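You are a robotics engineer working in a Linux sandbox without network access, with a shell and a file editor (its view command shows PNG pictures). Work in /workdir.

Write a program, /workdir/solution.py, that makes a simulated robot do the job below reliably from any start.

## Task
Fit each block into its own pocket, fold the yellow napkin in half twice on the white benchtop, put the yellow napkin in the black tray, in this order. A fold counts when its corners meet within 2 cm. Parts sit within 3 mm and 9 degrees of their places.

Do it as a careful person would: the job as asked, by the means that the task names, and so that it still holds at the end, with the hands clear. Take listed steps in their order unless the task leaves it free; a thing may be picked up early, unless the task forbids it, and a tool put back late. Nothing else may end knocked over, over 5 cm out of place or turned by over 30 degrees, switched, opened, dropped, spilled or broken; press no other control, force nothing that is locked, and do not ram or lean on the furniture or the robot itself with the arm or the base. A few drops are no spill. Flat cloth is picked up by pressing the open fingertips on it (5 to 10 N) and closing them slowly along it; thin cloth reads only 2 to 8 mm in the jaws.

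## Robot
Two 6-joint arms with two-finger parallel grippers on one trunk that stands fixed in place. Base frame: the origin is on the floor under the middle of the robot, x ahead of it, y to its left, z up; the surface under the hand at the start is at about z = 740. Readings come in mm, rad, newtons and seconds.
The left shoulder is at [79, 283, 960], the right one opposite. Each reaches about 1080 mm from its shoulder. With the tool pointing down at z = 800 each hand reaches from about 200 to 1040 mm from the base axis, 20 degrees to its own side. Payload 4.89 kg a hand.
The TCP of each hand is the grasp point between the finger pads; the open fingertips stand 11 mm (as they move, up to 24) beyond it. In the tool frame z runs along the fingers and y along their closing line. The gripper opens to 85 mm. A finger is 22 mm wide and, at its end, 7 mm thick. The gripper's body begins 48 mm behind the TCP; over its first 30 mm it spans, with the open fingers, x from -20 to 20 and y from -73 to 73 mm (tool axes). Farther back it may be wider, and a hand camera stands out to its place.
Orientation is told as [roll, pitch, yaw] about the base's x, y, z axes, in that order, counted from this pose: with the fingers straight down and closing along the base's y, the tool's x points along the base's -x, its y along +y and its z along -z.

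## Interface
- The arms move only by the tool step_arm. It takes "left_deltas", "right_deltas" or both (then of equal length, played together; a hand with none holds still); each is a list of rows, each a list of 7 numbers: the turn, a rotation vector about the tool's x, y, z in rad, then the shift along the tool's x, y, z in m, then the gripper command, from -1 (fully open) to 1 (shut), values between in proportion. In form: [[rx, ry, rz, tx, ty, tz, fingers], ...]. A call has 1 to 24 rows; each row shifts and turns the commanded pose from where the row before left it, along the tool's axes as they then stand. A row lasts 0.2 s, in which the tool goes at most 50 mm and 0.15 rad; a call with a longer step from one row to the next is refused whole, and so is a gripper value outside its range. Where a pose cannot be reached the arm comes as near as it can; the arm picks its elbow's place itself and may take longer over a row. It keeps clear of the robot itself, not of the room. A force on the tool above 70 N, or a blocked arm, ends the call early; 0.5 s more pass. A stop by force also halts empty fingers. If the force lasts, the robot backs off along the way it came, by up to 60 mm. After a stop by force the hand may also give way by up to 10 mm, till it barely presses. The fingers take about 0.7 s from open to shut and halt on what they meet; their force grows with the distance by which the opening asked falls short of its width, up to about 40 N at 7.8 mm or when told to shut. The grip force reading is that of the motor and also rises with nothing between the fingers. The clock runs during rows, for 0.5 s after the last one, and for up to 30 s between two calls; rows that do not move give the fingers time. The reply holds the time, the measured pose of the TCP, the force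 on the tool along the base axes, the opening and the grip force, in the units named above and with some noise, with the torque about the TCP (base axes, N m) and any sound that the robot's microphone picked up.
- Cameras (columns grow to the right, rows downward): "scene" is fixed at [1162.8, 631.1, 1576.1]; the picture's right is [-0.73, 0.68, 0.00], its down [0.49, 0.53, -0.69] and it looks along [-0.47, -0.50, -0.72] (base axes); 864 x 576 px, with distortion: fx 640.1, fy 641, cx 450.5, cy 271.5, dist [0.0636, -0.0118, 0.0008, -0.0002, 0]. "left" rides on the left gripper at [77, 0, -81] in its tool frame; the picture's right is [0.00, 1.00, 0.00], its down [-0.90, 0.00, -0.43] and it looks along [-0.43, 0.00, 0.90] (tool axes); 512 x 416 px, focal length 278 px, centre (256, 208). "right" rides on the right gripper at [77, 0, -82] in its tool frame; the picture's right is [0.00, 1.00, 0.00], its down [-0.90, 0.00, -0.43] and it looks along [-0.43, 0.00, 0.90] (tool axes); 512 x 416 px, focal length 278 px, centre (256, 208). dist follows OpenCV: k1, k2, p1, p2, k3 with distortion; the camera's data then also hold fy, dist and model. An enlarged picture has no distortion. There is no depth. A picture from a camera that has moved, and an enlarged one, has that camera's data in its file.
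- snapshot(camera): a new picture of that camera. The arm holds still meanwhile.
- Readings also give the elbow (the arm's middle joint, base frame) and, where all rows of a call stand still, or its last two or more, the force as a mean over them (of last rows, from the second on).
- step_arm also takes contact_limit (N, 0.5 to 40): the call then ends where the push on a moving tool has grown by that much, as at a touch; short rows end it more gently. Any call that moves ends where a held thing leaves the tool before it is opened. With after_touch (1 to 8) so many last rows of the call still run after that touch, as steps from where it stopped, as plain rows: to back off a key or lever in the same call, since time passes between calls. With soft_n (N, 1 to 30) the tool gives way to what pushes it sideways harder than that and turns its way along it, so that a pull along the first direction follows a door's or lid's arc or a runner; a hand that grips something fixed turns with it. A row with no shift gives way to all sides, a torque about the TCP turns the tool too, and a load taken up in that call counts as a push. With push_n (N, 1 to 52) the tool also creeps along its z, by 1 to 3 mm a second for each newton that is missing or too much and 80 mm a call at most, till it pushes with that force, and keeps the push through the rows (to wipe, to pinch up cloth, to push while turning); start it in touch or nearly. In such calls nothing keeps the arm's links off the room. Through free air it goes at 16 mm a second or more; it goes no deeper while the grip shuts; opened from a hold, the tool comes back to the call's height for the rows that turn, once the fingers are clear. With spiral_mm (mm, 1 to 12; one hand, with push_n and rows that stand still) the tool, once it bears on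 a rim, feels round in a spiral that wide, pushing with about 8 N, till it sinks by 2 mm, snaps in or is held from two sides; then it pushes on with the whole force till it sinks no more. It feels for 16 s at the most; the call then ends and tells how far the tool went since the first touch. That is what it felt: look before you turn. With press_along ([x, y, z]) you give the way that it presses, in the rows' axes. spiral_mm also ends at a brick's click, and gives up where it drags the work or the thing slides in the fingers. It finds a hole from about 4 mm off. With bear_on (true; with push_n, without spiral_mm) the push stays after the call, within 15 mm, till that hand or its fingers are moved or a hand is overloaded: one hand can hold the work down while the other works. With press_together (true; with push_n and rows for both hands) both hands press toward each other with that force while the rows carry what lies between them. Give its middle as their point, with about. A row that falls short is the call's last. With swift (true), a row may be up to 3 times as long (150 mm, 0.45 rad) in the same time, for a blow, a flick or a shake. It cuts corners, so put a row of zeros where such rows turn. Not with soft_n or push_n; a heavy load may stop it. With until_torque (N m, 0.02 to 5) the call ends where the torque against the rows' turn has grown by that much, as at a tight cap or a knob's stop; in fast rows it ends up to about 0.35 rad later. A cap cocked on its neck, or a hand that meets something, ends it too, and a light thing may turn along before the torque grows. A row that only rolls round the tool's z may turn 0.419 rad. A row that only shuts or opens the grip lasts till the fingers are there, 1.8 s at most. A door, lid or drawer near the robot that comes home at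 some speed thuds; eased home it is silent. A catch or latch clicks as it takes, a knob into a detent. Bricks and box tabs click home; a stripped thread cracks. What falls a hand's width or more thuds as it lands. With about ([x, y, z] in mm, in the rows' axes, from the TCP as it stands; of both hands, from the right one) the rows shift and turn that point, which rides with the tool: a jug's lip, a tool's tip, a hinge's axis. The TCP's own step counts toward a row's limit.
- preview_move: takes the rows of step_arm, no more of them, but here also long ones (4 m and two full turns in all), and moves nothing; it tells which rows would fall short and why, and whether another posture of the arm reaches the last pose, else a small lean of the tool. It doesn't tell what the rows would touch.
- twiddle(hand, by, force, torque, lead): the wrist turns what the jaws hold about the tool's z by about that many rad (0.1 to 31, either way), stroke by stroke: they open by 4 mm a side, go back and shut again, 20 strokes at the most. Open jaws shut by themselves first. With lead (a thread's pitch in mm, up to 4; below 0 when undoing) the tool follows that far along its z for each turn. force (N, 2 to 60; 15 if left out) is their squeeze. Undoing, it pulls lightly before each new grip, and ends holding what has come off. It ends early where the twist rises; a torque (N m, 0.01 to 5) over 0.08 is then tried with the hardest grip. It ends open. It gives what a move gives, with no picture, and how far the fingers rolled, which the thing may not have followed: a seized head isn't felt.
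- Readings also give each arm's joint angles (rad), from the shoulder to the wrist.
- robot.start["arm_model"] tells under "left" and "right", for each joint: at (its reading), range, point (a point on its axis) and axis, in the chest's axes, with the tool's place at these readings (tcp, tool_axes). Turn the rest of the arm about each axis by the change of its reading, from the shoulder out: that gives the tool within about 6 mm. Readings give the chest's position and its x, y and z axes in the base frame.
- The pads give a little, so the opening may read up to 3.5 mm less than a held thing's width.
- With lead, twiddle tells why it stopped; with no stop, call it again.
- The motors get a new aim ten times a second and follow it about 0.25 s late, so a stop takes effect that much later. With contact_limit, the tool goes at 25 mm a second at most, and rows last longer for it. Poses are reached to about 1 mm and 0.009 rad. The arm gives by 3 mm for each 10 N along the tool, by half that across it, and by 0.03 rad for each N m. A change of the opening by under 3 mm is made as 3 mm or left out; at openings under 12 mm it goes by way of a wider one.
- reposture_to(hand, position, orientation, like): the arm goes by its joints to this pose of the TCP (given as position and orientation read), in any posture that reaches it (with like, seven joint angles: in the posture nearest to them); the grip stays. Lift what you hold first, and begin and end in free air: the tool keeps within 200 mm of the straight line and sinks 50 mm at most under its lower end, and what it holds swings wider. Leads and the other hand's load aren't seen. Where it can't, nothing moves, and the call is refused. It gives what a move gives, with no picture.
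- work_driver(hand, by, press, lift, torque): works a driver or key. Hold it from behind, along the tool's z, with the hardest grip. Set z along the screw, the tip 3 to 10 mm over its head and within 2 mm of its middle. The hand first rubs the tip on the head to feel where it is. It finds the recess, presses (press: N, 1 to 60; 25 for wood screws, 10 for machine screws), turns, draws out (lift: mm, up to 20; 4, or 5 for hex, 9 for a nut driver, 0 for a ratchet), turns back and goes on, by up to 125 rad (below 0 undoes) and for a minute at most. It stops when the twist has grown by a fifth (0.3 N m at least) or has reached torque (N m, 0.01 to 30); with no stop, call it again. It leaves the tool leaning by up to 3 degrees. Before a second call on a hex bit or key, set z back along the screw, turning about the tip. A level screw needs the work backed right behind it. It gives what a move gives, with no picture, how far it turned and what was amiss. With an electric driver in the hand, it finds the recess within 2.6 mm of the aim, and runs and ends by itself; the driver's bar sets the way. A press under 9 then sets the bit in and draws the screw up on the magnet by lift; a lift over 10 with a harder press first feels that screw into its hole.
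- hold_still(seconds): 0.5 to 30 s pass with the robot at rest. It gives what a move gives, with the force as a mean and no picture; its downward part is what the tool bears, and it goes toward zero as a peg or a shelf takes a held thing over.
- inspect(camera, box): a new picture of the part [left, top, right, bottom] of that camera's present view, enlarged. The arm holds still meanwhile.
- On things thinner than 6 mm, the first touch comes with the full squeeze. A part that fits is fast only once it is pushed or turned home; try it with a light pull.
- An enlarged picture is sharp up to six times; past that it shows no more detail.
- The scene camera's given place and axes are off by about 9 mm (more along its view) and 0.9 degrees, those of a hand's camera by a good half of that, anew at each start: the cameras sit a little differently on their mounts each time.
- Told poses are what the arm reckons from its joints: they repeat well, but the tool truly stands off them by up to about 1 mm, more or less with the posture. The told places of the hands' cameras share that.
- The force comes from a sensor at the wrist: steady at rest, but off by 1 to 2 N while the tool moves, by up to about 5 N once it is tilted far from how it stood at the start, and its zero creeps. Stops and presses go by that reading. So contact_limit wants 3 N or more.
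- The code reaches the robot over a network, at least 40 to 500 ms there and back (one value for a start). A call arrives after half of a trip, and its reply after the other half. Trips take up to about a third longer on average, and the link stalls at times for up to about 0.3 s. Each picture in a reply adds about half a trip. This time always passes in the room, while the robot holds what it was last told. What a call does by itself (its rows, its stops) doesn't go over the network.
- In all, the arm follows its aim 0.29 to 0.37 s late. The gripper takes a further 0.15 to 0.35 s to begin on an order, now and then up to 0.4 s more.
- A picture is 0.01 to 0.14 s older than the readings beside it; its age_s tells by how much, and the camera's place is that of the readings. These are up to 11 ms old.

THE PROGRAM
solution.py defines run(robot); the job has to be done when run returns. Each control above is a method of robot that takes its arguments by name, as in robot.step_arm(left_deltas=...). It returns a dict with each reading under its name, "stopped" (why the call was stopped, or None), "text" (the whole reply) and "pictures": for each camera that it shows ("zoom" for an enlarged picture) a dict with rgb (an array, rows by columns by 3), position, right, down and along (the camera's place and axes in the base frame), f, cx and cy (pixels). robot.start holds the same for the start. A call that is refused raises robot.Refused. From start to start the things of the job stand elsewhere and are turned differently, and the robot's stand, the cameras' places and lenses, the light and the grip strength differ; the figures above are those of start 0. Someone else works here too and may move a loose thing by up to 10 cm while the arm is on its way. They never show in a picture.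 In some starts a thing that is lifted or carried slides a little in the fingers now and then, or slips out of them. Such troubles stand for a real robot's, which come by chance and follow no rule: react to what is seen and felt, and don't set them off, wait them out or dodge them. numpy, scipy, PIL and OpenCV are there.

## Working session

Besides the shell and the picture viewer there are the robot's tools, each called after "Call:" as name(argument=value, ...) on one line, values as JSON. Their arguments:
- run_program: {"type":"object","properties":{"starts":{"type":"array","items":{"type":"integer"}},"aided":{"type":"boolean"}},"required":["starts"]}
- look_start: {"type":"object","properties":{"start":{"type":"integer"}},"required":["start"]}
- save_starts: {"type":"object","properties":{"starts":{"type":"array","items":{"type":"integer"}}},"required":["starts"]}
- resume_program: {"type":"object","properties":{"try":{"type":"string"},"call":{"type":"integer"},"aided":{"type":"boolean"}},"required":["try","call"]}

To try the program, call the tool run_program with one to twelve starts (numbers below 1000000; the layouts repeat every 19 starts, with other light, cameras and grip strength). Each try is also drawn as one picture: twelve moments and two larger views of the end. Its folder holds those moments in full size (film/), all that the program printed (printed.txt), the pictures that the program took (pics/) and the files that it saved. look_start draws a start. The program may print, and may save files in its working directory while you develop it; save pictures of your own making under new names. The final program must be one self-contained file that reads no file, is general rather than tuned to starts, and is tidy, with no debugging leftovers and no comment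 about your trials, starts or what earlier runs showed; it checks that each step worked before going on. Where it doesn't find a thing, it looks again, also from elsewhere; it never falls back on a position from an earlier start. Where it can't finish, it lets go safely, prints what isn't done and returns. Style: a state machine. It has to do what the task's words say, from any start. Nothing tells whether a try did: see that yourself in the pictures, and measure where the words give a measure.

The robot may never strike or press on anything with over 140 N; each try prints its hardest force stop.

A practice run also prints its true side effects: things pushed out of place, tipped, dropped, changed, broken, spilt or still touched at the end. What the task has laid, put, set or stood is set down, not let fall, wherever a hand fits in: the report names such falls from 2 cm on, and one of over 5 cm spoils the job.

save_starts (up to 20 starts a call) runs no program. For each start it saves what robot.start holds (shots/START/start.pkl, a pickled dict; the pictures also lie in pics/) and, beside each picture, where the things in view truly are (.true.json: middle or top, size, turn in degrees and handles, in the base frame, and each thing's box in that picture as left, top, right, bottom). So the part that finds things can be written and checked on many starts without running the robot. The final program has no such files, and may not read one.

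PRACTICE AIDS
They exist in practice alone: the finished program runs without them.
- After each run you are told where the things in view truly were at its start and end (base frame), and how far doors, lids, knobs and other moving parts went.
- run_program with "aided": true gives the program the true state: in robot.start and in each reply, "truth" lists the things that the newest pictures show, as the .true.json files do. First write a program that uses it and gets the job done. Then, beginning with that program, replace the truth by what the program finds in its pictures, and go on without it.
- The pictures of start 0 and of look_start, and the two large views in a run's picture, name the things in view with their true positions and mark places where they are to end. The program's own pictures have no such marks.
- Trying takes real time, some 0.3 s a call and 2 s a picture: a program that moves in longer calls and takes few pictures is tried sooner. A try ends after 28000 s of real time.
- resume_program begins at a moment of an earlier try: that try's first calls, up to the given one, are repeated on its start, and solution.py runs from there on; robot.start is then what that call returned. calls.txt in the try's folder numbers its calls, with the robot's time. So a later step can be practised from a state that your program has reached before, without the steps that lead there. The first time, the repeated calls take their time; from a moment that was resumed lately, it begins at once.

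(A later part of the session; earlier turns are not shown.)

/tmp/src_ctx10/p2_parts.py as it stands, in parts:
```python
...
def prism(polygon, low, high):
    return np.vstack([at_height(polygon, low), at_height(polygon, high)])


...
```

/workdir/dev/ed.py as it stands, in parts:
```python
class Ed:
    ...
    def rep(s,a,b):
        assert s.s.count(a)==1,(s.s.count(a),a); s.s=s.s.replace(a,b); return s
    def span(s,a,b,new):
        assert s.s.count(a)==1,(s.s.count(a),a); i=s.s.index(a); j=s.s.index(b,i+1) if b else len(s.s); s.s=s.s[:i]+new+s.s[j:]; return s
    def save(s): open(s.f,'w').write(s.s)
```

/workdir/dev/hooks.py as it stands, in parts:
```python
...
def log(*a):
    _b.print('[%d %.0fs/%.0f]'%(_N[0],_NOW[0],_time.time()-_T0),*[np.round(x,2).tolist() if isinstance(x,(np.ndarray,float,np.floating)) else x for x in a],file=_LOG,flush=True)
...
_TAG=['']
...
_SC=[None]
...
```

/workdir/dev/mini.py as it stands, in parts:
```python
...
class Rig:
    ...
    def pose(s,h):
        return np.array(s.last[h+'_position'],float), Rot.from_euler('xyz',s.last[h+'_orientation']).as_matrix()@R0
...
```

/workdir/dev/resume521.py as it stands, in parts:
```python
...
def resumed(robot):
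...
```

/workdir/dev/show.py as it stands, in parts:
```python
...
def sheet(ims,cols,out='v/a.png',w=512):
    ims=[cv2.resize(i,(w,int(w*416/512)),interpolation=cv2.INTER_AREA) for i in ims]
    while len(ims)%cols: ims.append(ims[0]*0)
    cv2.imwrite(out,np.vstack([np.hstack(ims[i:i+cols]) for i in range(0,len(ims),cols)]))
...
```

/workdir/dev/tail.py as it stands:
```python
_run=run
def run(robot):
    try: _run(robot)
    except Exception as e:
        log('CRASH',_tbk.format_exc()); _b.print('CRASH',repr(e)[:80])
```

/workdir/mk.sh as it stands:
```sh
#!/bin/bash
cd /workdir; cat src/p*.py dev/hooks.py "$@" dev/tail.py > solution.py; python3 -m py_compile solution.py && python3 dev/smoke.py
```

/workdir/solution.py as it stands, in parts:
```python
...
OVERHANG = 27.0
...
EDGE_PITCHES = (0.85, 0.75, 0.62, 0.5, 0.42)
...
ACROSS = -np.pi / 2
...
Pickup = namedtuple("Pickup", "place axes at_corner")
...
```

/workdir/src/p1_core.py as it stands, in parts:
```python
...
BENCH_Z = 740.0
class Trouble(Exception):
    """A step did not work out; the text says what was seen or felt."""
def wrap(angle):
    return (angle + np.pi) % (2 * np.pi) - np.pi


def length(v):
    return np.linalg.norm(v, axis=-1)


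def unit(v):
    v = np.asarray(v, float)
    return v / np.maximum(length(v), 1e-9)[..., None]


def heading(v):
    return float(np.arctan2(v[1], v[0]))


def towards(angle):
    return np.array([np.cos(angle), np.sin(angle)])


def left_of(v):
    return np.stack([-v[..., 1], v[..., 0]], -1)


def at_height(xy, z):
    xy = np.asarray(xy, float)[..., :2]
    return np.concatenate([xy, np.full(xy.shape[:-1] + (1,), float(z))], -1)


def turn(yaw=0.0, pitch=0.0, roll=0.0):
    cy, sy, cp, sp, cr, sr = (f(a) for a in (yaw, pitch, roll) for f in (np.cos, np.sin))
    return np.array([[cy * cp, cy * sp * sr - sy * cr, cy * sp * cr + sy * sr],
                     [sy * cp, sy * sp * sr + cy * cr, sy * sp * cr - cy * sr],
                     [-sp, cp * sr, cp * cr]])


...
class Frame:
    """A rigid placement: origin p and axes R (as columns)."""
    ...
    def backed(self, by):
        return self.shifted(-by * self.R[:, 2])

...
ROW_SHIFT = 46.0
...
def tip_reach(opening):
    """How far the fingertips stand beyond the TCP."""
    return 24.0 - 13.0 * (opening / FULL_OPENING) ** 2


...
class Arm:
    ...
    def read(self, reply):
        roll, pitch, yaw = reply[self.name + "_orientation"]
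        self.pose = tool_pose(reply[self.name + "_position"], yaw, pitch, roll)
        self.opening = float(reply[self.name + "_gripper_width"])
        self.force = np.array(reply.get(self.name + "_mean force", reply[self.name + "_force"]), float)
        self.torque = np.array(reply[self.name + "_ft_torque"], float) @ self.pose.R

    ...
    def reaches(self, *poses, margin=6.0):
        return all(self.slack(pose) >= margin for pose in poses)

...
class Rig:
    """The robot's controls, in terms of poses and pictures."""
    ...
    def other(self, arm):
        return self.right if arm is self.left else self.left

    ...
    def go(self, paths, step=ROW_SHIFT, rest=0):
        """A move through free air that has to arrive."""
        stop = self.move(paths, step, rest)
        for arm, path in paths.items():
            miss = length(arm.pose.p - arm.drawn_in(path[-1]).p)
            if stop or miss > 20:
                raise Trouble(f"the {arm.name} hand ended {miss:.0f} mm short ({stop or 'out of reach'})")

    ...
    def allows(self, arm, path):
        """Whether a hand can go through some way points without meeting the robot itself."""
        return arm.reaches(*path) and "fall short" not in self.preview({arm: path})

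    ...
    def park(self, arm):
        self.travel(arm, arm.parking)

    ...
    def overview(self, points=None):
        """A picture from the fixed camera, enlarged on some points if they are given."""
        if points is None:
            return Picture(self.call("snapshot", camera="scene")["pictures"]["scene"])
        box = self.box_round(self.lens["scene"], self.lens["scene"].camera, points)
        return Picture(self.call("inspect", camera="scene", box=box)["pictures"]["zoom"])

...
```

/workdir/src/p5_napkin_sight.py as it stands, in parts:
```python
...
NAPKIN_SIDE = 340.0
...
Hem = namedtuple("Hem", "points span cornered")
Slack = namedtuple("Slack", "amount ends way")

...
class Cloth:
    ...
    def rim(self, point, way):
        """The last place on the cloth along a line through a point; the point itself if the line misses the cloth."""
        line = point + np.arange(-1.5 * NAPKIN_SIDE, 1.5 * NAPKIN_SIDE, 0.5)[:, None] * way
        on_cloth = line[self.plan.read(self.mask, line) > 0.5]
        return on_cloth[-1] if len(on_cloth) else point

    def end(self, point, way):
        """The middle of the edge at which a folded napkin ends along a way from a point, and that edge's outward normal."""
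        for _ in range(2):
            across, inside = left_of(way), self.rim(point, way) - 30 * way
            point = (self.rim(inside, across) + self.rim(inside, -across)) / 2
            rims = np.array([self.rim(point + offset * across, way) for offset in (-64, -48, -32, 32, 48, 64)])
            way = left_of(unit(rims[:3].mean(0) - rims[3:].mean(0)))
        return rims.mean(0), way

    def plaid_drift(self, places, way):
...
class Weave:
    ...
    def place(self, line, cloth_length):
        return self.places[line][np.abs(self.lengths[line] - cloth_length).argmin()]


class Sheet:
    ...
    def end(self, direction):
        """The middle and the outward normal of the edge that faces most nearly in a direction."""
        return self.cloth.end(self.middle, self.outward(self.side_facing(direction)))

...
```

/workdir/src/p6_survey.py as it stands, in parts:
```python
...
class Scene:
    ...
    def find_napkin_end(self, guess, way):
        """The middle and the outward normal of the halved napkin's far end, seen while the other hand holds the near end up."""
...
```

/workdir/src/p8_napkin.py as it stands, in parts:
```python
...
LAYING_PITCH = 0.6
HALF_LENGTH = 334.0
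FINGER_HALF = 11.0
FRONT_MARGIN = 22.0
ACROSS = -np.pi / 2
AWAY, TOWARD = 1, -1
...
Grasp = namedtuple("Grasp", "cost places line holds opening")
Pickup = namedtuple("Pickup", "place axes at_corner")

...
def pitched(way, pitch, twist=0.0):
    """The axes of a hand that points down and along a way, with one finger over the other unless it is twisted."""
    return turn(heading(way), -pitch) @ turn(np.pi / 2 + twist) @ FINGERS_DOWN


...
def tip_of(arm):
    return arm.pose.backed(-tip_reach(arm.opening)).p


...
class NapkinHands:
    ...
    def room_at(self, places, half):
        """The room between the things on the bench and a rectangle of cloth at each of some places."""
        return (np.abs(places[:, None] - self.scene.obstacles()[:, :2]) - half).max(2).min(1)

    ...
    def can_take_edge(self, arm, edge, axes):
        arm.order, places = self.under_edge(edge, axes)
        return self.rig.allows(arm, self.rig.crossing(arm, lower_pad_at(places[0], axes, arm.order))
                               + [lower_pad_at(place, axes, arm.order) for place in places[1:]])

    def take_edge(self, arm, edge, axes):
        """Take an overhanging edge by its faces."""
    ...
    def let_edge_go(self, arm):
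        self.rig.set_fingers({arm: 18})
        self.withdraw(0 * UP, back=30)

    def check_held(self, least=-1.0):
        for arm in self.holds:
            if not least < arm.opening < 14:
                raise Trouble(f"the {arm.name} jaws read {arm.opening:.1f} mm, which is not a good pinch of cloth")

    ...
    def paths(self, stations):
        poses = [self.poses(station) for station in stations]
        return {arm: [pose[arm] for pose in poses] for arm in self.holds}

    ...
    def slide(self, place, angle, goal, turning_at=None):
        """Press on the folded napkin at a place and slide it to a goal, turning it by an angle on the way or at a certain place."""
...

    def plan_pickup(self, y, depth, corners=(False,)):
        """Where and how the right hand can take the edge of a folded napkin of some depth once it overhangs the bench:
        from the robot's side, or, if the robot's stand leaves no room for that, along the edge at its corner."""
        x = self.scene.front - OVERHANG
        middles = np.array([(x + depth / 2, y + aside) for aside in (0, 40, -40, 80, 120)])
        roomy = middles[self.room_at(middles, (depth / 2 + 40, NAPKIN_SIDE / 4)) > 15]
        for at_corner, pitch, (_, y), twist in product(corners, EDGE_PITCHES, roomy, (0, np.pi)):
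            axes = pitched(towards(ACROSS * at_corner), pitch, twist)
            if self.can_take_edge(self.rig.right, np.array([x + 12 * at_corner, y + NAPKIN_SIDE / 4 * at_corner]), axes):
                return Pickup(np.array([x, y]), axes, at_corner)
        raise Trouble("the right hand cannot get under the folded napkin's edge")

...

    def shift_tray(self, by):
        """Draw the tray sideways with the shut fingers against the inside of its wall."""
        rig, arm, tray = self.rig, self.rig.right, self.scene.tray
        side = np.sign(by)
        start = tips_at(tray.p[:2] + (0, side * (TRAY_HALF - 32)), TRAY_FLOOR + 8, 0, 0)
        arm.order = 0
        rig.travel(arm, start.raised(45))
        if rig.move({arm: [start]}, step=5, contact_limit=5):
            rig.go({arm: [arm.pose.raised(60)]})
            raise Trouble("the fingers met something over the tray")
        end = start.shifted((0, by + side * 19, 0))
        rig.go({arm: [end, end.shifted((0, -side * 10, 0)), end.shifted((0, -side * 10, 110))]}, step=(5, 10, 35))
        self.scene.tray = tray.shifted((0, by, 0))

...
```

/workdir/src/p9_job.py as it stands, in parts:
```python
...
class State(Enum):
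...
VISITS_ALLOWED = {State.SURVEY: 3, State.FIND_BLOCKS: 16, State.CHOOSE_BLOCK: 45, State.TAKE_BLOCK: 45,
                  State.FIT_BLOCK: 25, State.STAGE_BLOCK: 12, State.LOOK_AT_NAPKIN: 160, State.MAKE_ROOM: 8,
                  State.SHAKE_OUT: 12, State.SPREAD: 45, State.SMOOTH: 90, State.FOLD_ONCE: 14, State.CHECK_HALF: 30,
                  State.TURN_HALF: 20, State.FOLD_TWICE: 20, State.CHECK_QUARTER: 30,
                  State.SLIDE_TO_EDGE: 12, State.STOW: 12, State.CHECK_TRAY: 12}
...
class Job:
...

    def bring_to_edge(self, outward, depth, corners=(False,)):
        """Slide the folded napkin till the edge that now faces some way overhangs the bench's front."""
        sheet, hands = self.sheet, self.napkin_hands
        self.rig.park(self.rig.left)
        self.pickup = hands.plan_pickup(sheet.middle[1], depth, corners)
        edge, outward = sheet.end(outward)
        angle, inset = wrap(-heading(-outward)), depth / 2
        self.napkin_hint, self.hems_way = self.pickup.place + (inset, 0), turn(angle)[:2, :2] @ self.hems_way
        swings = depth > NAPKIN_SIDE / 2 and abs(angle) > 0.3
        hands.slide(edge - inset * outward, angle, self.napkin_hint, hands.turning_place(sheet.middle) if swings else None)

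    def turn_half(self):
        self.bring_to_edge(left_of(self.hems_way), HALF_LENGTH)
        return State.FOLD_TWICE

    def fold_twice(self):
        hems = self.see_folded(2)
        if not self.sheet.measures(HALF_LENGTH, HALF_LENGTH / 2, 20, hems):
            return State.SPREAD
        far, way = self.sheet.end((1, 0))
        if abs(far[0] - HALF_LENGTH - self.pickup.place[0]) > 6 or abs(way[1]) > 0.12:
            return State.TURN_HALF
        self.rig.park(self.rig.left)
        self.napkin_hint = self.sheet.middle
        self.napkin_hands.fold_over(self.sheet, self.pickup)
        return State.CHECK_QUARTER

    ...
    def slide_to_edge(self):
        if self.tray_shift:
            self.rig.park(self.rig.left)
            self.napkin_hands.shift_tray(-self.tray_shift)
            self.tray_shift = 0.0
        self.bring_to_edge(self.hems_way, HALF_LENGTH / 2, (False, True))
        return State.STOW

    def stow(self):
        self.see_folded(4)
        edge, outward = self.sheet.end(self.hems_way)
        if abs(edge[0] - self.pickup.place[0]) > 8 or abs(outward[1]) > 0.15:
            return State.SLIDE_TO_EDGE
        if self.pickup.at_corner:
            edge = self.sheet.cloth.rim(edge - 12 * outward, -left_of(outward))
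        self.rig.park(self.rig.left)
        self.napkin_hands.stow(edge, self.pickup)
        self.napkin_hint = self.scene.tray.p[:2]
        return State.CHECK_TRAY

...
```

```bash
cd /workdir && cat > dev/w4.py <<'E'
def run(robot):
    job=resumed(robot); job.napkin_hint=np.array([700,-220.]); job.tray_shift=-36; job.hems_way=towards(np.pi)
    VISITS_ALLOWED.update({State.SHAKE_OUT:0,State.SPREAD:0,State.FIND_BLOCKS:0}); job.run(State.CHECK_HALF)
E
./mk.sh dev/resume521.py dev/w4.py; cat src/p6_survey.py; cat dev/smoke.py; cat dev/lg.sh
```

```text
smoke ok
# ---------------------------------------------------------------- what is known of the bench

SIDEWAYS = -np.pi / 2


class Scene:
    """Where things stand, and the looking with the left hand's camera that finds it out."""

    def __init__(self, rig):
        self.rig, self.arm = rig, rig.left
        self.tints = {name: bench_tint(picture) for name, picture in rig.lens.items()}
        self.board = self.tray = self.front = self.napkin = None
        self.loose, self.seated = {}, set()

    def blocks(self, but=None):
        frames = {**self.loose, **{shape: shape.seat(self.board) for shape in self.seated}}
        return {shape: frame for shape, frame in frames.items() if shape is not but}

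    def obstacles(self, but=None):
        """Points on the hard things that stand on the bench."""
        points = [frame.carry(BLOCK_POINTS[shape]) for shape, frame in self.blocks(but).items()]
        return np.vstack([self.board.carry(BOARD_POINTS), self.tray.carry(TRAY_POINTS), *points])

    def napkin_points(self):
        return at_height(self.napkin.plan.places[::3, ::3][self.napkin.depth[::3, ::3] > 6], BENCH_Z + 22)

    def look(self, points=None):
        picture = self.rig.view(self.arm, points)
        return picture, Colours(picture, self.tints[self.arm.name])

    def look_from(self, pose, points=None):
        self.rig.travel(self.arm, self.arm.drawn_in(pose))
        return self.look(points)

    def hint(self, spot):
        picture = self.rig.overview()
        return spot(picture, Colours(picture, self.tints["scene"]))

    def search(self, thing, spot, hint, yaw=0.0):
        """Look for a thing near a hint, then all over the bench; gives what `spot` makes of it."""
        sides = (350, 100, 550, -150) if yaw == 0 else (-50, -250, 200, 450)
        places = [(x, y) for y in sides for x in (620, 850, 420)]
        if hint is not None:
            places = [hint[:2], hint[:2] - (60, 0)] + places
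        for place in places:
            found = spot(*self.look_from(self.arm.facing(at_height(place, BENCH_Z), 400, yaw)))
            if found is not None:
                return found
        raise Trouble(f"{thing} is nowhere to be seen")

    # The fixed things

    def find_board(self):
        def spot(picture, colours):
            fits = [fit_board(picture, guess, {shape: shape.seat(guess) for shape in self.seated},
                              freedoms((5, 5, 5), (0.01, 0.01, 0.06)), (6, 4, 2.5, 1.5, 1))
                    for guess in (self.board, spot_board(picture, colours)) if guess is not None]
            fit = max(fits, key=lambda fit: fit.support, default=None)
            if fit is None or fit.support < 0.4:
                return None
            return Frame(at_height(fit.frame.p, BENCH_Z + BOARD_HEIGHT), turn(fit.frame.yaw))

        hint = self.board or self.hint(spot_board)
        self.board = self.search("the board", spot, hint and hint.p)

    def track_board(self, picture, blocks):
        """Follow the board, which may have been nudged; False if the picture does not show it clearly."""
        near, far = (fit_board(picture, self.board, blocks, on_level(reaches[0], 0.05), reaches)
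                     for reaches in ((4, 2.5, 1.5, 1), (12, 8, 5, 3, 1.5, 1)))
        fit = far if far.support > near.support + 0.1 else near
        if fit.support > 0.35:
            self.board = fit.frame
        return fit.support > 0.35

    def calibrate(self):
        """Find how the camera truly sits on the hand, from several views of the board."""
        arm, middle = self.arm, self.board.p
        azimuth = arm.posture(tool_pose(middle)).azimuth
        poses = [arm.facing(middle + (-170, y, 0), 330, 0.0) for y in (140, -110)]
        poses += [arm.facing(middle, distance, azimuth + swing)
                  for swing, distance in ((0, 260), (1.5, 170), (0, 170), (-1.5, 170))]
        sightings = []
        for pose in poses:
            picture, _ = self.look_from(pose, self.board.carry(BOARD_CORNERS * 1.25))
            fit = fit_board(picture, self.board, {}, freedoms((8, 8, 8), (0.015, 0.015, 0.04)), (14, 9, 6, 4, 2.5, 1.5, 1))
            if fit.support > 0.45:
                sightings.append((picture, fit.matches))
        if len(sightings) < 5:
            raise Trouble("the board was not made out in enough views")
        fix, board, residue = camera_fix(sightings, self.board)
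        if residue > 0.35:
            raise Trouble("the views of the board disagree")
        arm.fix, self.board = fix, board

    def find_front(self):
        x = max((self.hint(bench_front) or 0) + 40, 380)
        self.front = self.search("the bench's front edge", bench_front, np.array([x, 100]))

    def spot_tray(self, picture, colours):
        return track_tray(picture, colours, self.tray, morph(yellowness(colours) > 0.15, cv2.MORPH_DILATE, 4))

    def find_tray(self):
        hint = self.tray or self.hint(spot_tray)
        self.tray = self.search("the tray", self.spot_tray, hint and hint.p + (0, 170, 0), SIDEWAYS)

    # The blocks

    def hiding(self, picture, shape, frame):
        """Where other blocks stand in front of one."""
        distance = length(frame.p - picture.camera.p)
        return blocks_mask(picture, {s: f for s, f in self.blocks(shape).items() if length(f.p - picture.camera.p) < distance})

    def shows_seated(self, picture, colours, shape):
        """Whether a picture shows a block down in its pocket. The pocket's floor has the block's colour too."""
        seat = shape.seat(self.board)
        hidden = self.hiding(picture, shape, seat)
        whole = picture.outline_mask(seat.carry(shape.corners))
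        pocket, top = (picture.outline_mask(self.board.carry(at_height(rim, 0))) for rim in (grown(shape.rim, 1.5), BOARD_OUTLINE))
        proud = whole & top & ~pocket & ~hidden & ~picture.hand
        own = colours.of_block(shape, 0, 1) if shape.colour else colours.saturation < 0.15
        if proud.sum() <= 0.12 * whole.sum() or own[proud].mean() < 0.35:
            return False
        fit = fit_block(picture, shape, seat, freedoms((1, 1, 4), (0.03, 0.03, 0.05)), (4, 2, 1), hidden, inner=True)
        return fit.support > 0.42 and length(fit.frame.p - seat.p) < 3.0 and fit.frame.lean < 0.09

    def check_pockets(self):
        """Look at the board from several sides to see which blocks sit in their pockets."""
        self.find_board()
        azimuth = self.arm.posture(tool_pose(self.board.p)).azimuth
        found = set()
        for swing, ahead in ((0.0, 100), (1.2, 100), (-1.2, 100), (0.6, 30)):
            pose = self.arm.facing(self.board.p - ahead * at_height(towards(azimuth + swing), 0), 210, azimuth + swing)
            picture, colours = self.look_from(pose, self.board.carry(prism(BOARD_OUTLINE * 1.1, -BOARD_HEIGHT, 30)))
            self.track_board(picture, self.blocks())
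            found |= {shape for shape in SHAPES if shape not in found and self.shows_seated(picture, colours, shape)}
            if swing and found >= self.seated or len(found) == len(SHAPES):
                break
        self.seated = found
        self.loose = {shape: frame for shape, frame in self.loose.items() if shape not in found}

    def find_blocks(self):
        """Find the blocks whose places are not known, looking from as many places as it takes."""
        wanted = [shape for shape in SHAPES if shape not in self.blocks()]
        near = [(self.front + x, y) for x in (70, 250) for y in (390, 130)]
        wider = [(self.front + x, y) for y in (600, -120, 260) for x in (40, 220, 400)]
        best = {}
        for count, place in enumerate(near + [self.board.p[:2] - (70, 0)] + wider):
            enough = 0.75 if count < 5 else 0.55
            wanted = [shape for shape in wanted if shape not in best or best[shape].support < enough]
            if not wanted:
                break
            picture, colours = self.look_from(self.arm.facing(at_height(place, BENCH_Z), 270, 0.0))
            middle = picture.on_level(picture.size * (0.5, 0.4), BENCH_Z)
            for shape in wanted:
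                fit = find_block(picture, colours, shape, self.board, middle, 380, self.blocks())
                if fit and (shape not in best or fit.support > best[shape].support):
                    best[shape] = fit
        self.loose.update({shape: fit.frame for shape, fit in best.items()})

    def track(self, shape, least):
        """Look closely at a loose block; gives its frame, or None if it is no longer where it was."""
        frame = self.loose[shape]
        picture, colours = self.look(frame.carry(shape.corners * 1.8))
        hidden = self.hiding(picture, shape, frame)
        fit = fit_block(picture, shape, frame, on_level(3, 0.1 * (shape.ways < 8)), (4, 2, 1), hidden)
        return fit.frame if fit.support * colour_share(picture, colours, shape, fit.frame, hidden) > least else None

    def refind(self, shape):
        """Look for a block round the place where it was; it counts as lost if it isn't there."""
        last = self.loose.pop(shape)
        pose = self.arm.facing(at_height(last.p, BENCH_Z) - (30, 0, 0), 210, 0.0)
        fit = find_block(*self.look_from(pose), shape, self.board, last.p, 170, self.blocks())
        if fit and fit.support > 0.55:
            self.loose[shape] = fit.frame

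    # The napkin

    def spot_napkin(self, picture, colours, plan=WORKSPACE, layers=1):
        excluded = blocks_mask(picture, self.blocks()) | picture.outline_mask(self.board.carry(BOARD_CORNERS * 1.02))
        return see_cloth(picture, colours, plan, excluded, layers)

    def find_napkin_end(self, guess, way):
        """The middle and the outward normal of the halved napkin's far end, seen while the other hand holds the near end up."""
        box = np.array([guess - (150, 130), guess + (80, 130)])
        for aside in (50, 130, 210):
            pose = self.arm.drawn_in(self.arm.facing(at_height(guess + (-30, aside), BENCH_Z), 430, SIDEWAYS))
            if self.rig.clear_way({self.arm: self.rig.crossing(self.arm, pose)}):
                cloth = self.spot_napkin(*self.look_from(pose, prism(box, BENCH_Z, BENCH_Z + 10)), Plan(*box, 1.25), 2)
                if cloth:
                    self.rig.park(self.arm)
                    return cloth.end(guess - 60 * way, way)
        raise Trouble("the far end of the halved napkin does not show")

    def find_napkin(self, hint=None, layers=1):
        """See the whole napkin from above, and the tray too if it shows."""
        def spot(picture, colours):
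            self.tray = self.spot_tray(picture, colours) or self.tray
            return self.spot_napkin(picture, colours)

        if hint is None:
            hint = getattr(self.napkin or self.hint(self.spot_napkin), "middle", None)
        rough = self.search("the napkin", spot, hint, SIDEWAYS)
        for distance, yaw, ahead in ((430, SIDEWAYS, 50), (500, SIDEWAYS, 90), (470, 0.0, 70), (520, -0.8, 70), (None, 0, 0)):
            if rough.whole:
                box = prism(rough.outline + 30 * unit(rough.outline - rough.middle), BENCH_Z, BENCH_Z + 30)
                reach = np.ptp(rough.outline, axis=0) / 2 + 40
                cloth = self.spot_napkin(*self.look(box), Plan(rough.middle - reach, rough.middle + reach, 1.25), layers)
                if cloth and cloth.whole:
                    self.napkin = cloth
                    return cloth
            if distance:
                target = at_height(rough.middle - ahead * towards(yaw), BENCH_Z)
                rough = spot(*self.look_from(self.arm.facing(target, distance, yaw))) or rough
        raise Trouble("part of the napkin stays hidden")
# crude offline smoke test: kinematic robot that always returns the start pictures
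import pickle,runpy,os,numpy as np,tempfile
from scipy.spatial.transform import Rotation as Ro
S=pickle.load(open('/workdir/shots/3/start.pkl','rb')); os.chdir(tempfile.mkdtemp())
import json; TR=json.load(open('/workdir/shots/3/pics/000_scene.true.json'))['things']
class Stop(BaseException): pass
class Robot:
    class Refused(Exception): pass
    start=S; n=0
    def __init__(s): s.r={k:v for k,v in S.items() if k!='pictures'}; s.r.update(stopped=None,text='')
    def tick(s):
        s.n+=1
        if s.n>12: raise Stop
    def step_arm(s,**kw):
        s.tick()
        for a in('left','right'):
            D=np.diag([-1.,1,-1]); R=Ro.from_euler('xyz',s.r[a+'_orientation']).as_matrix()@D; p=np.array(s.r[a+'_position'],float)
            for row in kw.get(a+'_deltas',[]): p=p+R@np.array(row[3:6])*1000; R=R@Ro.from_rotvec(row[:3]).as_matrix()
            s.r[a+'_position']=p.tolist(); s.r[a+'_orientation']=Ro.from_matrix(R@D).as_euler('xyz').tolist()
        return dict(s.r)
    def hold_still(s,seconds): return dict(s.r)
    def snapshot(s,camera): s.tick(); return dict(pictures={camera:S['pictures'][camera]},text='',stopped=None,truth=TR)
    def inspect(s,camera,box): s.tick(); return dict(pictures={'zoom':S['pictures'][camera]},text='',stopped=None,truth=TR)
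G=runpy.run_path("/workdir/solution.py")
try: G["run"](Robot())
except Stop: print('smoke ok')
if os.path.exists('log.txt') and 'CRASH' in open('log.txt').read(): print(open('log.txt').read()[-500:])
#!/bin/bash
# lg.sh run pattern [width]
for d in runs/$(printf %03d $1)_start*; do echo "== ${d##*_}"; grep -E "$2" $d/log.txt | cut -c1-${3:-170}; done
```

Call:
resume_program(try="049_start15", call=386, aided=true)

```text
start 15: the program ran to its end; ended at 945 s after 82 calls; force stops 0; side effects: none; picture: runs/078_start15/film.png
truly, at the start (base frame, mm): block board middle [955.0, 77.0, 750.0], turned 40.0 degrees; square block middle [925.0, 253.0, 761.0], turned 166.0 degrees; round block middle [708.0, 32.0, 761.0], turned -103.0 degrees; hexagonal block middle [652.0, -49.0, 761.0], turned -45.0 degrees; triangular block middle [817.0, 362.0, 761.0], turned 133.0 degrees; oblong block middle [677.0, 112.0, 761.0], turned -30.0 degrees; half-round block middle [810.0, 13.0, 761.0], turned -86.0 degrees; pentagonal block middle [741.0, 303.0, 761.0], turned 18.0 degrees; oval block middle [792.0, 108.0, 761.0], turned -159.0 degrees; trapezoid block middle [647.0, 395.0, 761.0], turned -75.0 degrees; yellow napkin middle [818.0, -199.0, 760.0], its own corners [[808.0, -108.0, 741.0], [742.0, -179.0, 741.0], [819.0, -292.0, 741.0], [905.0, -139.0, 741.0]], 27% lying open; white benchtop top [925.0, -150.0, 740.0], turned -90.0 degrees; kit tray top [770.0, -485.0, 744.0], turned -90.0 degrees; black tray middle [770.0, -485.0, 755.0], turned -90.0 degrees
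truly, at the end (base frame, mm): block board middle [955.0, 77.0, 750.0], turned 40.0 degrees; square block middle [877.0, 84.0, 768.0], turned 129.0 degrees; round block middle [919.0, 119.0, 768.0], turned -95.0 degrees; hexagonal block middle [962.0, 155.0, 768.0], turned -21.0 degrees; triangular block middle [910.0, 37.0, 768.0], turned 160.0 degrees; oblong block middle [955.0, 77.0, 768.0], turned 39.0 degrees; half-round block middle [997.0, 114.0, 768.0], turned 40.0 degrees; pentagonal block middle [948.0, 0.0, 768.0], turned -33.0 degrees; oval block middle [990.0, 34.0, 768.0], turned -141.0 degrees; trapezoid block middle [1034.0, 69.0, 768.0], turned 40.0 degrees; yellow napkin middle [778.0, -492.0, 753.0], its own corners [[692.0, -500.0, 749.0], [687.0, -476.0, 745.0], [705.0, -404.0, 745.0], [826.0, -532.0, 744.0]], 27% lying open; white benchtop top [925.0, -150.0, 740.0], turned -90.0 degrees; kit tray top [771.0, -484.0, 744.0], turned -90.0 degrees
```

```bash
cd /workdir && grep -E "STATE|PRINT|GAPS|CLOTH|MISMATCH|FACES|TRAY|CRASH|ERR" runs/078_start15/log.txt | cut -c1-220; cat dev/pv.py | head -30; cat dev/sh.py | head -30
```

```text
[0 0s/3] STATE check_half 
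[6 762s/7] CLOTH area 0.47 sides [163, 334, 164, 331] misfit 5 hems [(335, 2), (330, 2), (165, 2), (162, 2)]
[6 762s/7] MISMATCH 9.4
[6 762s/7] GAPS check_half [9, 331, 333, 330, 332, 7] MAX 333 
[7 762s/7] STATE turn_half 
[17 789s/39] STATE fold_twice 
[21 798s/45] CLOTH area 0.46 sides [326, 161, 328, 164] misfit 4 hems [(327, 2), (315, 2), (162, 2), (132, 1)]
[21 798s/45] GAPS fold_twice [9, 327, 327, 327, 327, 17] MAX 327 
[26 815s/63] FACES right 9.2 pitch 0.85
[35 840s/128] STATE check_quarter 
[39 849s/135] CLOTH area 0.23 sides [162, 161, 158, 165] misfit 3 hems [(165, 2), (157, 2), (140, 1), (100, 1)]
[39 849s/135] GAPS check_quarter [8, 8, 119, 9, 123, 114] MAX 124 
[40 849s/136] STATE slide_to_edge 
[53 883s/177] STATE stow 
[57 892s/183] CLOTH area 0.23 sides [165, 163, 161, 161] misfit 3 hems [(165, 2), (160, 2), (147, 1), (100, 1)]
[57 892s/183] GAPS stow [20, 17, 119, 9, 128, 119] MAX 128 
[62 908s/201] FACES right 2.2 pitch 0.85
[69 927s/278] STATE check_tray 
[74 937s/286] CLOTH area 0.26 sides [191, 169, 159, 210] misfit 27 hems [(167, 0), (95, 0), (75, 0)]
[74 937s/286] TRAY [[-101, 89], [-66, -97], [103, -94], [107, 64]] [[-66, 80, 5], [-71, -66, 23], [60, -95, 10], [88, 67, 19]]
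[74 937s/286] GAPS check_tray [24, 96, 137, 74, 149, 176] MAX 176 
[78 945s/292] PRINT Gave up at SHAKE_OUT: the napkin is not in the tray, folded twice.
# pv.py cols w run_start[,..] [tags]: plan views of the napkin with hems, true corners and the pinch places chosen next
exec(open('dev/common.py').read())
import re,ast
cols,w=int(sys.argv[1]),int(sys.argv[2]); ims=[]
for r in sys.argv[3].split(','):
    a,b=r.split('_'); d=f'runs/{int(a):03d}_start{b}'; L=open(d+'/log.txt').read().split('\n')
    nums=[int(l[1:].split()[0]) for l in L if ' CLOTH ' in l]
    for n in nums:
        if len(sys.argv)>4 and str(n) not in sys.argv[4].split(','): continue
        p,k=kpic(f'{d}/k/{n:03d}.pkl'); C=Colours(p,k['tint'])
        c0=see_cloth(p,C,WORKSPACE,np.zeros(p.hand.shape,bool),1)
        if c0 is None: continue
        plan=Plan(c0.middle-215,c0.middle+215,1.25); c=see_cloth(p,C,plan,np.zeros(p.hand.shape,bool),1)
        im=np.ascontiguousarray(np.dstack([plan.draw(p,np.float32(p.rgb[...,i]),742) for i in range(3)])); im=np.uint8(np.clip(im*230/max(40,np.percentile(im,99)),0,255))
        px=lambda q: tuple(int(v) for v in (np.array(q[:2])-plan.low)[::-1]/plan.cell)
        for h in c.hems: cv2.polylines(im,[np.int32([px(q) for q in h.points])],False,(0,160,255),2)
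        for q in k['T'].get('yellow napkin',{}).get('own_corners',[]): cv2.circle(im,px(q),3,(255,0,0),-1)
        for l in L:
            if l.startswith(f'[{n} ') and 'PINCH line' in l:
                for m in re.finditer(r"\('([lr])', (\[[^\]]*\])",l): cv2.circle(im,px(ast.literal_eval(m[2])),9,(0,0,255) if m[1]=='l' else (255,0,255),2)
        im=np.ascontiguousarray(im[::-1,::-1]); st=[l.split()[3] for l in L if l.startswith(f'[{n} ') and 'STATE' in l]
        text(im,f'{b} {n} {" ".join(st)}'); ims.append(im)
sheet(ims,cols,w=w)
import sys,pickle,glob,numpy as np,cv2
# sh.py cols width run[,run..] sel[,sel..]   sel = number or tag prefix ; run = 005_10
cols,w=int(sys.argv[1]),int(sys.argv[2]); ims=[]
for r in sys.argv[3].split(','):
    a,b=r.split('_'); d=f'runs/{int(a):03d}_start{b}'
    for f in sorted(glob.glob(d+'/k/*.pkl')):
        k=pickle.load(open(f,'rb')); n=int(f.split('/')[-1][:-4])
        if any((s.isdigit() and int(s)==n) or (not s.isdigit() and k['tag'].startswith(s)) or s=='all' for s in sys.argv[4].split(',')):
            im=cv2.imdecode(k['data']['rgb'],1)[...,::-1].copy()
            im=np.uint8(np.clip(im*(225/max(40,np.percentile(im,99))),0,255))
            dd=k['data']; R=np.column_stack([dd['right'],dd['down'],dd['along']])
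            for t in k['truth'] or []:
                if 'own_corners' in t and len(sys.argv)<6:
                    for i,c in enumerate(t['own_corners']):
                        q=(np.array(c)-dd['position'])@R
                        if q[2]>10:
                            p=(int(dd['cx']+dd['f']*q[0]/q[2]),int(dd['cy']+dd['f']*q[1]/q[2]))
                            cv2.circle(im,p,4,(0,0,255),1); cv2.putText(im,str(i),(p[0]+4,p[1]-4),0,.5,(0,0,255),1)
            im=cv2.resize(im,(w,int(w*416/512)),interpolation=cv2.INTER_AREA)
            cv2.putText(im,f"{b} {n} {k['tag']}",(4,14),0,.45,(0,255,0),1); ims.append(im)
while len(ims)%cols: ims.append(ims[0]*0)
cv2.imwrite('v/a.png',np.vstack([np.hstack(ims[i:i+cols]) for i in range(0,len(ims),cols)]))
```

```bash
cd /workdir && python3 dev/sh.py 4 400 78_15 s_,g_,fold_twice; sed -n '/STATE fold_twice/,/STATE check_quarter/p' runs/078_start15/log.txt | cut -c1-200
```

```text
[17 789s/39] STATE fold_twice 
[18 793s/41]   step_arm 15  r p[380.2, -539.9, 1050.2] a[-0.002, -0.002, 0.003] f[-0.8, -0.7, -0.4] t-0.07 w75.5
[19 798s/44]   step_arm 20  l p[648.2, -168.9, 1131.0] a[-1.579, -0.111, 0.162] f[-0.7, 0.4, 0.6] t-0.07 w84.7
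[20 798s/45]   pic left fold_twice
[21 798s/45]   pic left fold_twice
[21 798s/45] NAP fold_twice [[881, -139, 741], [881, -134, 749], [554, -137, 748], [554, -128, 733]] open 0.49 top 752.0
[21 798s/45] CLOTH area 0.46 sides [326, 161, 328, 164] misfit 4 hems [(327, 2), (315, 2), (162, 2), (132, 1)]
[21 798s/45] GAPS fold_twice [9, 327, 327, 327, 327, 17] MAX 327 
[22 798s/46]   pic scene s_fold_twice
[23 803s/49]   step_arm 20  l p[381.4, 539.6, 1046.3] a[-0.005, -0.003, -0.005] f[-0.5, 1.2, -0.4] t0.09 w84.7
[24 807s/51]   step_arm 16  r p[539.6, -213.3, 856.6] a[1.574, 0.002, -0.847] f[0.9, 0.1, -0.3] t-0.01 w52.5
[25 812s/56]   step_arm 18  r p[574.1, -212.8, 781.6] a[1.574, -0.0, -0.847] f[0.7, -0.1, -0.2] t-0.01 w52.5
[26 815s/63]   step_arm 8  r p[554.3, -212.8, 767.3] a[1.574, -0.0, -0.852] f[1.0, 0.1, 0.2] t-0.07 w9.2
[26 815s/63] FACES right 9.2 pitch 0.85
[27 815s/64]   pic right g_fold_twice
[28 819s/74]   step_arm 14  r p[503.1, -212.7, 868.1] a[1.562, -0.002, -0.497] f[0.3, -0.3, -0.6] t0.02 w9.2
[29 823s/82]   step_arm 19  l p[673.2, -119.7, 1161.1] a[-1.576, -0.103, 0.171] f[-0.6, 0.7, 0.9] t-0.06 w84.7
[30 823s/83]   pic left fold_twice
[31 828s/92]   step_arm 19  l p[380.1, 539.8, 1048.5] a[0.0, -0.002, -0.004] f[-0.5, 1.0, -0.5] t0.02 w84.7
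[32 834s/109]   step_arm 24  r p[707.4, -220.7, 853.3] a[1.527, 0.002, 0.333] f[-0.3, -0.2, 0.0] t0.03 w2.2
[33 837s/120]   step_arm 12  r p[775.6, -223.9, 779.8] a[1.527, -0.0, 0.602] f[-0.8, -0.6, 0.1] t0.08 w2.2
[34 838s/124]   step_arm 2  r p[775.5, -223.9, 779.8] a[1.527, -0.0, 0.602] f[-0.7, -0.4, 0.2] t0.07 w18.5
[35 840s/128]   step_arm 6  r p[782.8, -226.8, 904.1] a[1.527, -0.0, 0.6] f[-0.3, 0.1, -0.4] t-0.01 w18.5
[35 840s/128] STATE check_quarter 
```

View /workdir/v/a.png

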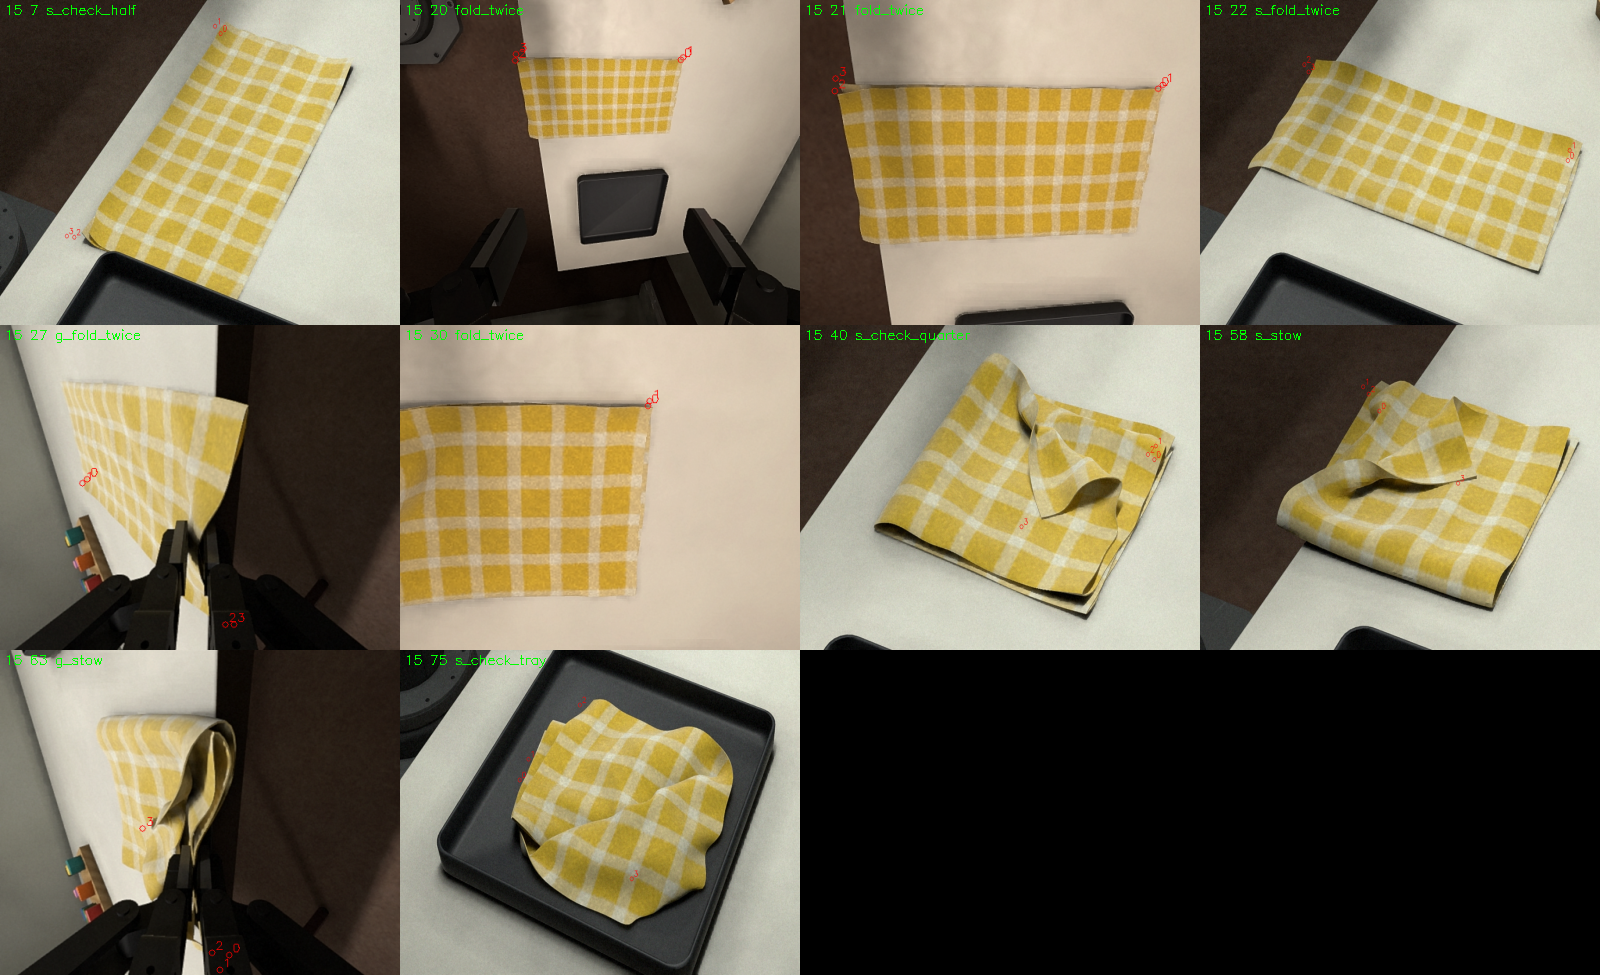

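```bash
cd /workdir && cp -r src /tmp/src_ctx11 && cat > /tmp/e1.py <<'E'
exec(open('dev/ed.py').read())
e=Ed('p5')
e.rep('''        """The middle of the edge at which a folded napkin ends along a way from a point, and that edge's outward normal."""
''','''        """The edge at which a folded napkin ends along a way from a point."""
''')
e.rep('''            point = (self.rim(inside, across) + self.rim(inside, -across)) / 2
''','''            left, right = self.rim(inside, across), self.rim(inside, -across)
            point = (left + right) / 2
''')
e.rep('''        return rims.mean(0), way
''','''        half = left_of(way) * length(left - right) / 2
        return Edge(rims.mean(0), way, rims.mean(0) + half, rims.mean(0) - half)
''')
e.rep('''Slack = namedtuple''','''Edge = namedtuple("Edge", "middle outward left right")
Slack = namedtuple''')
e.rep('''        """The middle and the outward normal of the edge that faces most nearly in a direction."""''','''        """The edge that faces most nearly in a direction."""''')
e.save()
e=Ed('p6')
e.rep('''"""The middle and the outward normal of the halved napkin's far end, seen while''','''"""The halved napkin's far end, seen while''')
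e.save()
e=Ed('p8')
e.rep('''Pickup = namedtuple("Pickup", "place axes at_corner")''','''Pickup = namedtuple("Pickup", "place axes inset way")''')
e.span('    def plan_pickup(self','    def shift_tray(self','''    def plan_pickup(self, y, depth, inset):
        """Where and how the right hand can take the edge of a folded napkin of some depth once it overhangs the bench:
        from the robot's side, at an inset from its left corner, or, if the robot's stand leaves no room for that, along the edge."""
        x = self.scene.front - OVERHANG
        middles = np.array([(x + depth / 2, y + aside) for aside in (0, 40, -40, 80, 120)])
        roomy = middles[self.room_at(middles, (depth / 2 + 40, NAPKIN_SIDE / 4)) > 15]
        for (way, inset), pitch, (_, y), twist in product(((0.0, inset), (ACROSS, 0.0)), EDGE_PITCHES, roomy, (0, np.pi)):
            pickup = Pickup(np.array([x, y]), pitched(towards(way), pitch, twist), inset, way)
            if self.can_take_edge(self.rig.right, *self.edge_grip(np.array([x, y + NAPKIN_SIDE / 4]), 0.0, pickup)):
                return pickup
        raise Trouble("the right hand cannot get under the folded napkin's edge")

    @staticmethod
    def edge_grip(corner, angle, pickup):
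        """The place and the axes of a pickup, for a napkin that lies turned by an angle with its near left corner at a place."""
        return corner + turn(angle)[:2, :2] @ (12.0 if pickup.way else 0.0, -pickup.inset), turn(angle) @ pickup.axes

    def fold_over(self, sheet, pickup):
        """Take the halved napkin's overhanging end by its faces, draw the napkin back till its far end is within reach, and lay one end on the other."""
        rig, arm = self.rig, self.rig.right
        near, far = sheet.end((-1, 0)), sheet.end((1, 0))
        along = unit(far.middle - near.middle)
        self.take_edge(arm, *self.edge_grip(near.right - (HALF_LENGTH - length(far.middle - near.middle)) * along, heading(-near.outward), pickup))
        self.check_held(least=1.0)
        pitch = arm.pose.lean

        def pose_at(way, run, height, lean):
            end = Frame(at_height(far.left, BENCH_Z), turn(heading(way)))
            return end @ Frame((run, -pickup.inset, height), turn(0, pitch - lean) @ pickup.axes).backed(tip_reach(0))

        back = next((back for back in (0, 30, 60, 90, 110)
                     if arm.reaches(pose_at(along, -GRIP_DEPTH - back, 20, -LAYING_PITCH).backed(30), margin=10)), 130)
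        rig.go({arm: [pose_at(along, -305 - 0.3 * back, 55, min(pitch, 0.7)), pose_at(along, -258 - back, 107, min(pitch, 0.5))]}, step=10, rest=1)
        far = self.scene.find_napkin_end(far.middle - back * along, along)
        self.check_held(least=1.0)
        arc = [(-215, 130, 0.25), (-168, 135, 0), (-105, 110, -0.4 * LAYING_PITCH), (-55, 60, -0.8 * LAYING_PITCH), (-GRIP_DEPTH, 20, -LAYING_PITCH)]
        rig.go({arm: [pose_at(far.outward, *point) for point in arc]}, step=10, rest=1)
        self.let_edge_go(arm)

    def stow(self, edge, pickup):
        """Take all layers of the folded napkin by their faces, let it hang, and trail it down in the tray."""
        rig, arm = self.rig, self.rig.right
        self.take_edge(arm, *self.edge_grip(edge.right, heading(-edge.outward), pickup))
        self.check_held(least=2.0)
        slant = pickup.way / 2
        half, pitch = NAPKIN_SIDE / 4 / np.cos(slant), arm.pose.lean
        aside = 0.0 if slant else NAPKIN_SIDE / 4 - pickup.inset

        def pose_at(origin, run, height, lean):
            return origin @ Frame((run, aside, height), turn(0, pitch - lean) @ turn(-slant) @ pickup.axes).backed(tip_reach(0))

        here = Frame(at_height(tip_of(arm), BENCH_Z) - (0, aside, 0), turn(slant))
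        rig.go({arm: [pose_at(here, 12, 80, min(pitch, 0.6)), pose_at(here, 60, 2 * half + 35, 0.3)]}, step=12)
        path = [(half + 15, 2 * half + 35, 0.3), (half + 5, 2 * half - 10, 0.3), (0.45 * half, 1.45 * half, 0.45),
                (60 - half, 55, 0.6), (27 - half, 20, 0.6)]
        for quarters in (0, 1, -1, 2):
            poses = [pose_at(self.scene.tray @ Frame((0, 0, 0), turn(slant + quarters * np.pi / 2)), *point) for point in path]
            if rig.allows(arm, poses + [poses[-1].backed(30)]):
                rig.go({arm: poses[:2]}, step=20, rest=2)
                self.check_held(least=2.0)
                rig.go({arm: poses[2:]}, step=10, rest=1)
                self.let_edge_go(arm)
                return
        raise Trouble("the right hand cannot lay the napkin in the tray")

''')
e.rep('HALF_LENGTH = 334.0\n','HALF_LENGTH = 334.0\nFOLD_INSET = 42.0\nSTOW_INSET = 60.0\n')
e.save()
e=Ed('p9')
e.rep('def bring_to_edge(self, outward, depth, corners=(False,)):','def bring_to_edge(self, outward, depth, grip_inset):')
e.rep('''plan_pickup(sheet.middle[1], depth, corners)
        edge, outward = sheet.end(outward)
        angle, inset = wrap(-heading(-outward)), depth / 2''','''plan_pickup(sheet.middle[1], depth, grip_inset)
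        edge = sheet.end(outward)
        angle, inset = wrap(-heading(-edge.outward)), depth / 2''')
e.rep('hands.slide(edge - inset * outward,','hands.slide(edge.middle - inset * edge.outward,')
e.rep('left_of(self.hems_way), HALF_LENGTH)','left_of(self.hems_way), HALF_LENGTH, FOLD_INSET)')
e.rep('''        far, way = self.sheet.end((1, 0))
        if abs(far[0] - HALF_LENGTH - self.pickup.place[0]) > 6 or abs(way[1]) > 0.12:''','''        far = self.sheet.end((1, 0))
        if abs(far.middle[0] - HALF_LENGTH - self.pickup.place[0]) > 6 or abs(far.outward[1]) > 0.12:''')
e.rep('HALF_LENGTH / 2, (False, True))','HALF_LENGTH / 2, STOW_INSET)')
e.span("        edge, outward = self.sheet.end(self.hems_way)","        self.rig.park(self.rig.left)\n        self.napkin_hands.stow",'''        edge = self.sheet.end(self.hems_way)
        if abs(edge.middle[0] - self.pickup.place[0]) > 8 or abs(edge.outward[1]) > 0.15:
            return State.SLIDE_TO_EDGE
''')
e.save()
E
python3 /tmp/e1.py; cat dev/ed.py
cat > dev/w4.py <<'E'
def run(robot):
    global FOLD_INSET
    FOLD_INSET=[30.,45.][os_pick(2)]+os_pick(5); log('VARIANT',FOLD_INSET)
    job=resumed(robot); job.napkin_hint=np.array([700,-220.]); job.tray_shift=-36; job.hems_way=towards(np.pi)
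    VISITS_ALLOWED.update({State.SHAKE_OUT:0,State.SPREAD:0,State.FIND_BLOCKS:0}); job.run(State.CHECK_HALF)
def os_pick(n): return int.from_bytes(_os.urandom(2),'big')%n
_go=Rig.go
def _go2(self,paths,step=ROW_SHIFT,rest=0):
    a=self.right
    if _TAG[0]=='fold_twice' and a in paths and a.opening<14 and len(paths[a]) in (2,5):
        P=paths[a]
        for part in ([P] if len(P)==2 else [P[:2],P[2:4],P[4:]]):
            _go(self,{a:part},step,0); t=_TAG[0]; _TAG[0]='t3'; c=np.array([_SC[0].front+60,-215]); self.overview(prism(np.array([c-(150,110),c+(170,110)]),740,880)); _TAG[0]=t
    else: _go(self,paths,step,rest)
Rig.go=_go2
E
./mk.sh dev/resume521.py dev/w4.py
```

```text
class Ed:
    def __init__(s,f): s.f='/workdir/src/'+[n for n in __import__('os').listdir('/workdir/src') if n.startswith(f)][0]; s.s=open(s.f).read()
    def rep(s,a,b):
        assert s.s.count(a)==1,(s.s.count(a),a); s.s=s.s.replace(a,b); return s
    def span(s,a,b,new):
        assert s.s.count(a)==1,(s.s.count(a),a); i=s.s.index(a); j=s.s.index(b,i+1) if b else len(s.s); s.s=s.s[:i]+new+s.s[j:]; return s
    def save(s): open(s.f,'w').write(s.s)
smoke ok
```

Call:
resume_program(try="049_start15", call=386, aided=true)

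```text
start 15: the program ran to its end; ended at 948 s after 90 calls; force stops 0; side effects: none; picture: runs/079_start15/film.png
truly, at the start (base frame, mm): block board middle [955.0, 77.0, 750.0], turned 40.0 degrees; square block middle [925.0, 253.0, 761.0], turned 166.0 degrees; round block middle [708.0, 32.0, 761.0], turned -103.0 degrees; hexagonal block middle [652.0, -49.0, 761.0], turned -45.0 degrees; triangular block middle [817.0, 362.0, 761.0], turned 133.0 degrees; oblong block middle [677.0, 112.0, 761.0], turned -30.0 degrees; half-round block middle [810.0, 13.0, 761.0], turned -86.0 degrees; pentagonal block middle [741.0, 303.0, 761.0], turned 18.0 degrees; oval block middle [792.0, 108.0, 761.0], turned -159.0 degrees; trapezoid block middle [647.0, 395.0, 761.0], turned -75.0 degrees; yellow napkin middle [818.0, -199.0, 760.0], its own corners [[808.0, -108.0, 741.0], [742.0, -179.0, 741.0], [819.0, -292.0, 741.0], [905.0, -139.0, 741.0]], 27% lying open; white benchtop top [925.0, -150.0, 740.0], turned -90.0 degrees; kit tray top [770.0, -485.0, 744.0], turned -90.0 degrees; black tray middle [770.0, -485.0, 755.0], turned -90.0 degrees
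truly, at the end (base frame, mm): block board middle [955.0, 77.0, 750.0], turned 40.0 degrees; square block middle [877.0, 84.0, 768.0], turned 129.0 degrees; round block middle [919.0, 119.0, 768.0], turned -95.0 degrees; hexagonal block middle [962.0, 155.0, 768.0], turned -21.0 degrees; triangular block middle [910.0, 37.0, 768.0], turned 160.0 degrees; oblong block middle [955.0, 77.0, 768.0], turned 39.0 degrees; half-round block middle [997.0, 114.0, 768.0], turned 40.0 degrees; pentagonal block middle [948.0, 0.0, 768.0], turned -33.0 degrees; oval block middle [990.0, 34.0, 768.0], turned -141.0 degrees; trapezoid block middle [1034.0, 69.0, 768.0], turned 40.0 degrees; yellow napkin middle [765.0, -474.0, 747.0], its own corners [[682.0, -404.0, 745.0], [676.0, -404.0, 745.0], [685.0, -403.0, 747.0], [683.0, -406.0, 748.0]], 26% lying open; white benchtop top [925.0, -150.0, 740.0], turned -90.0 degrees; kit tray top [772.0, -484.0, 744.0], turned -90.0 degrees
```

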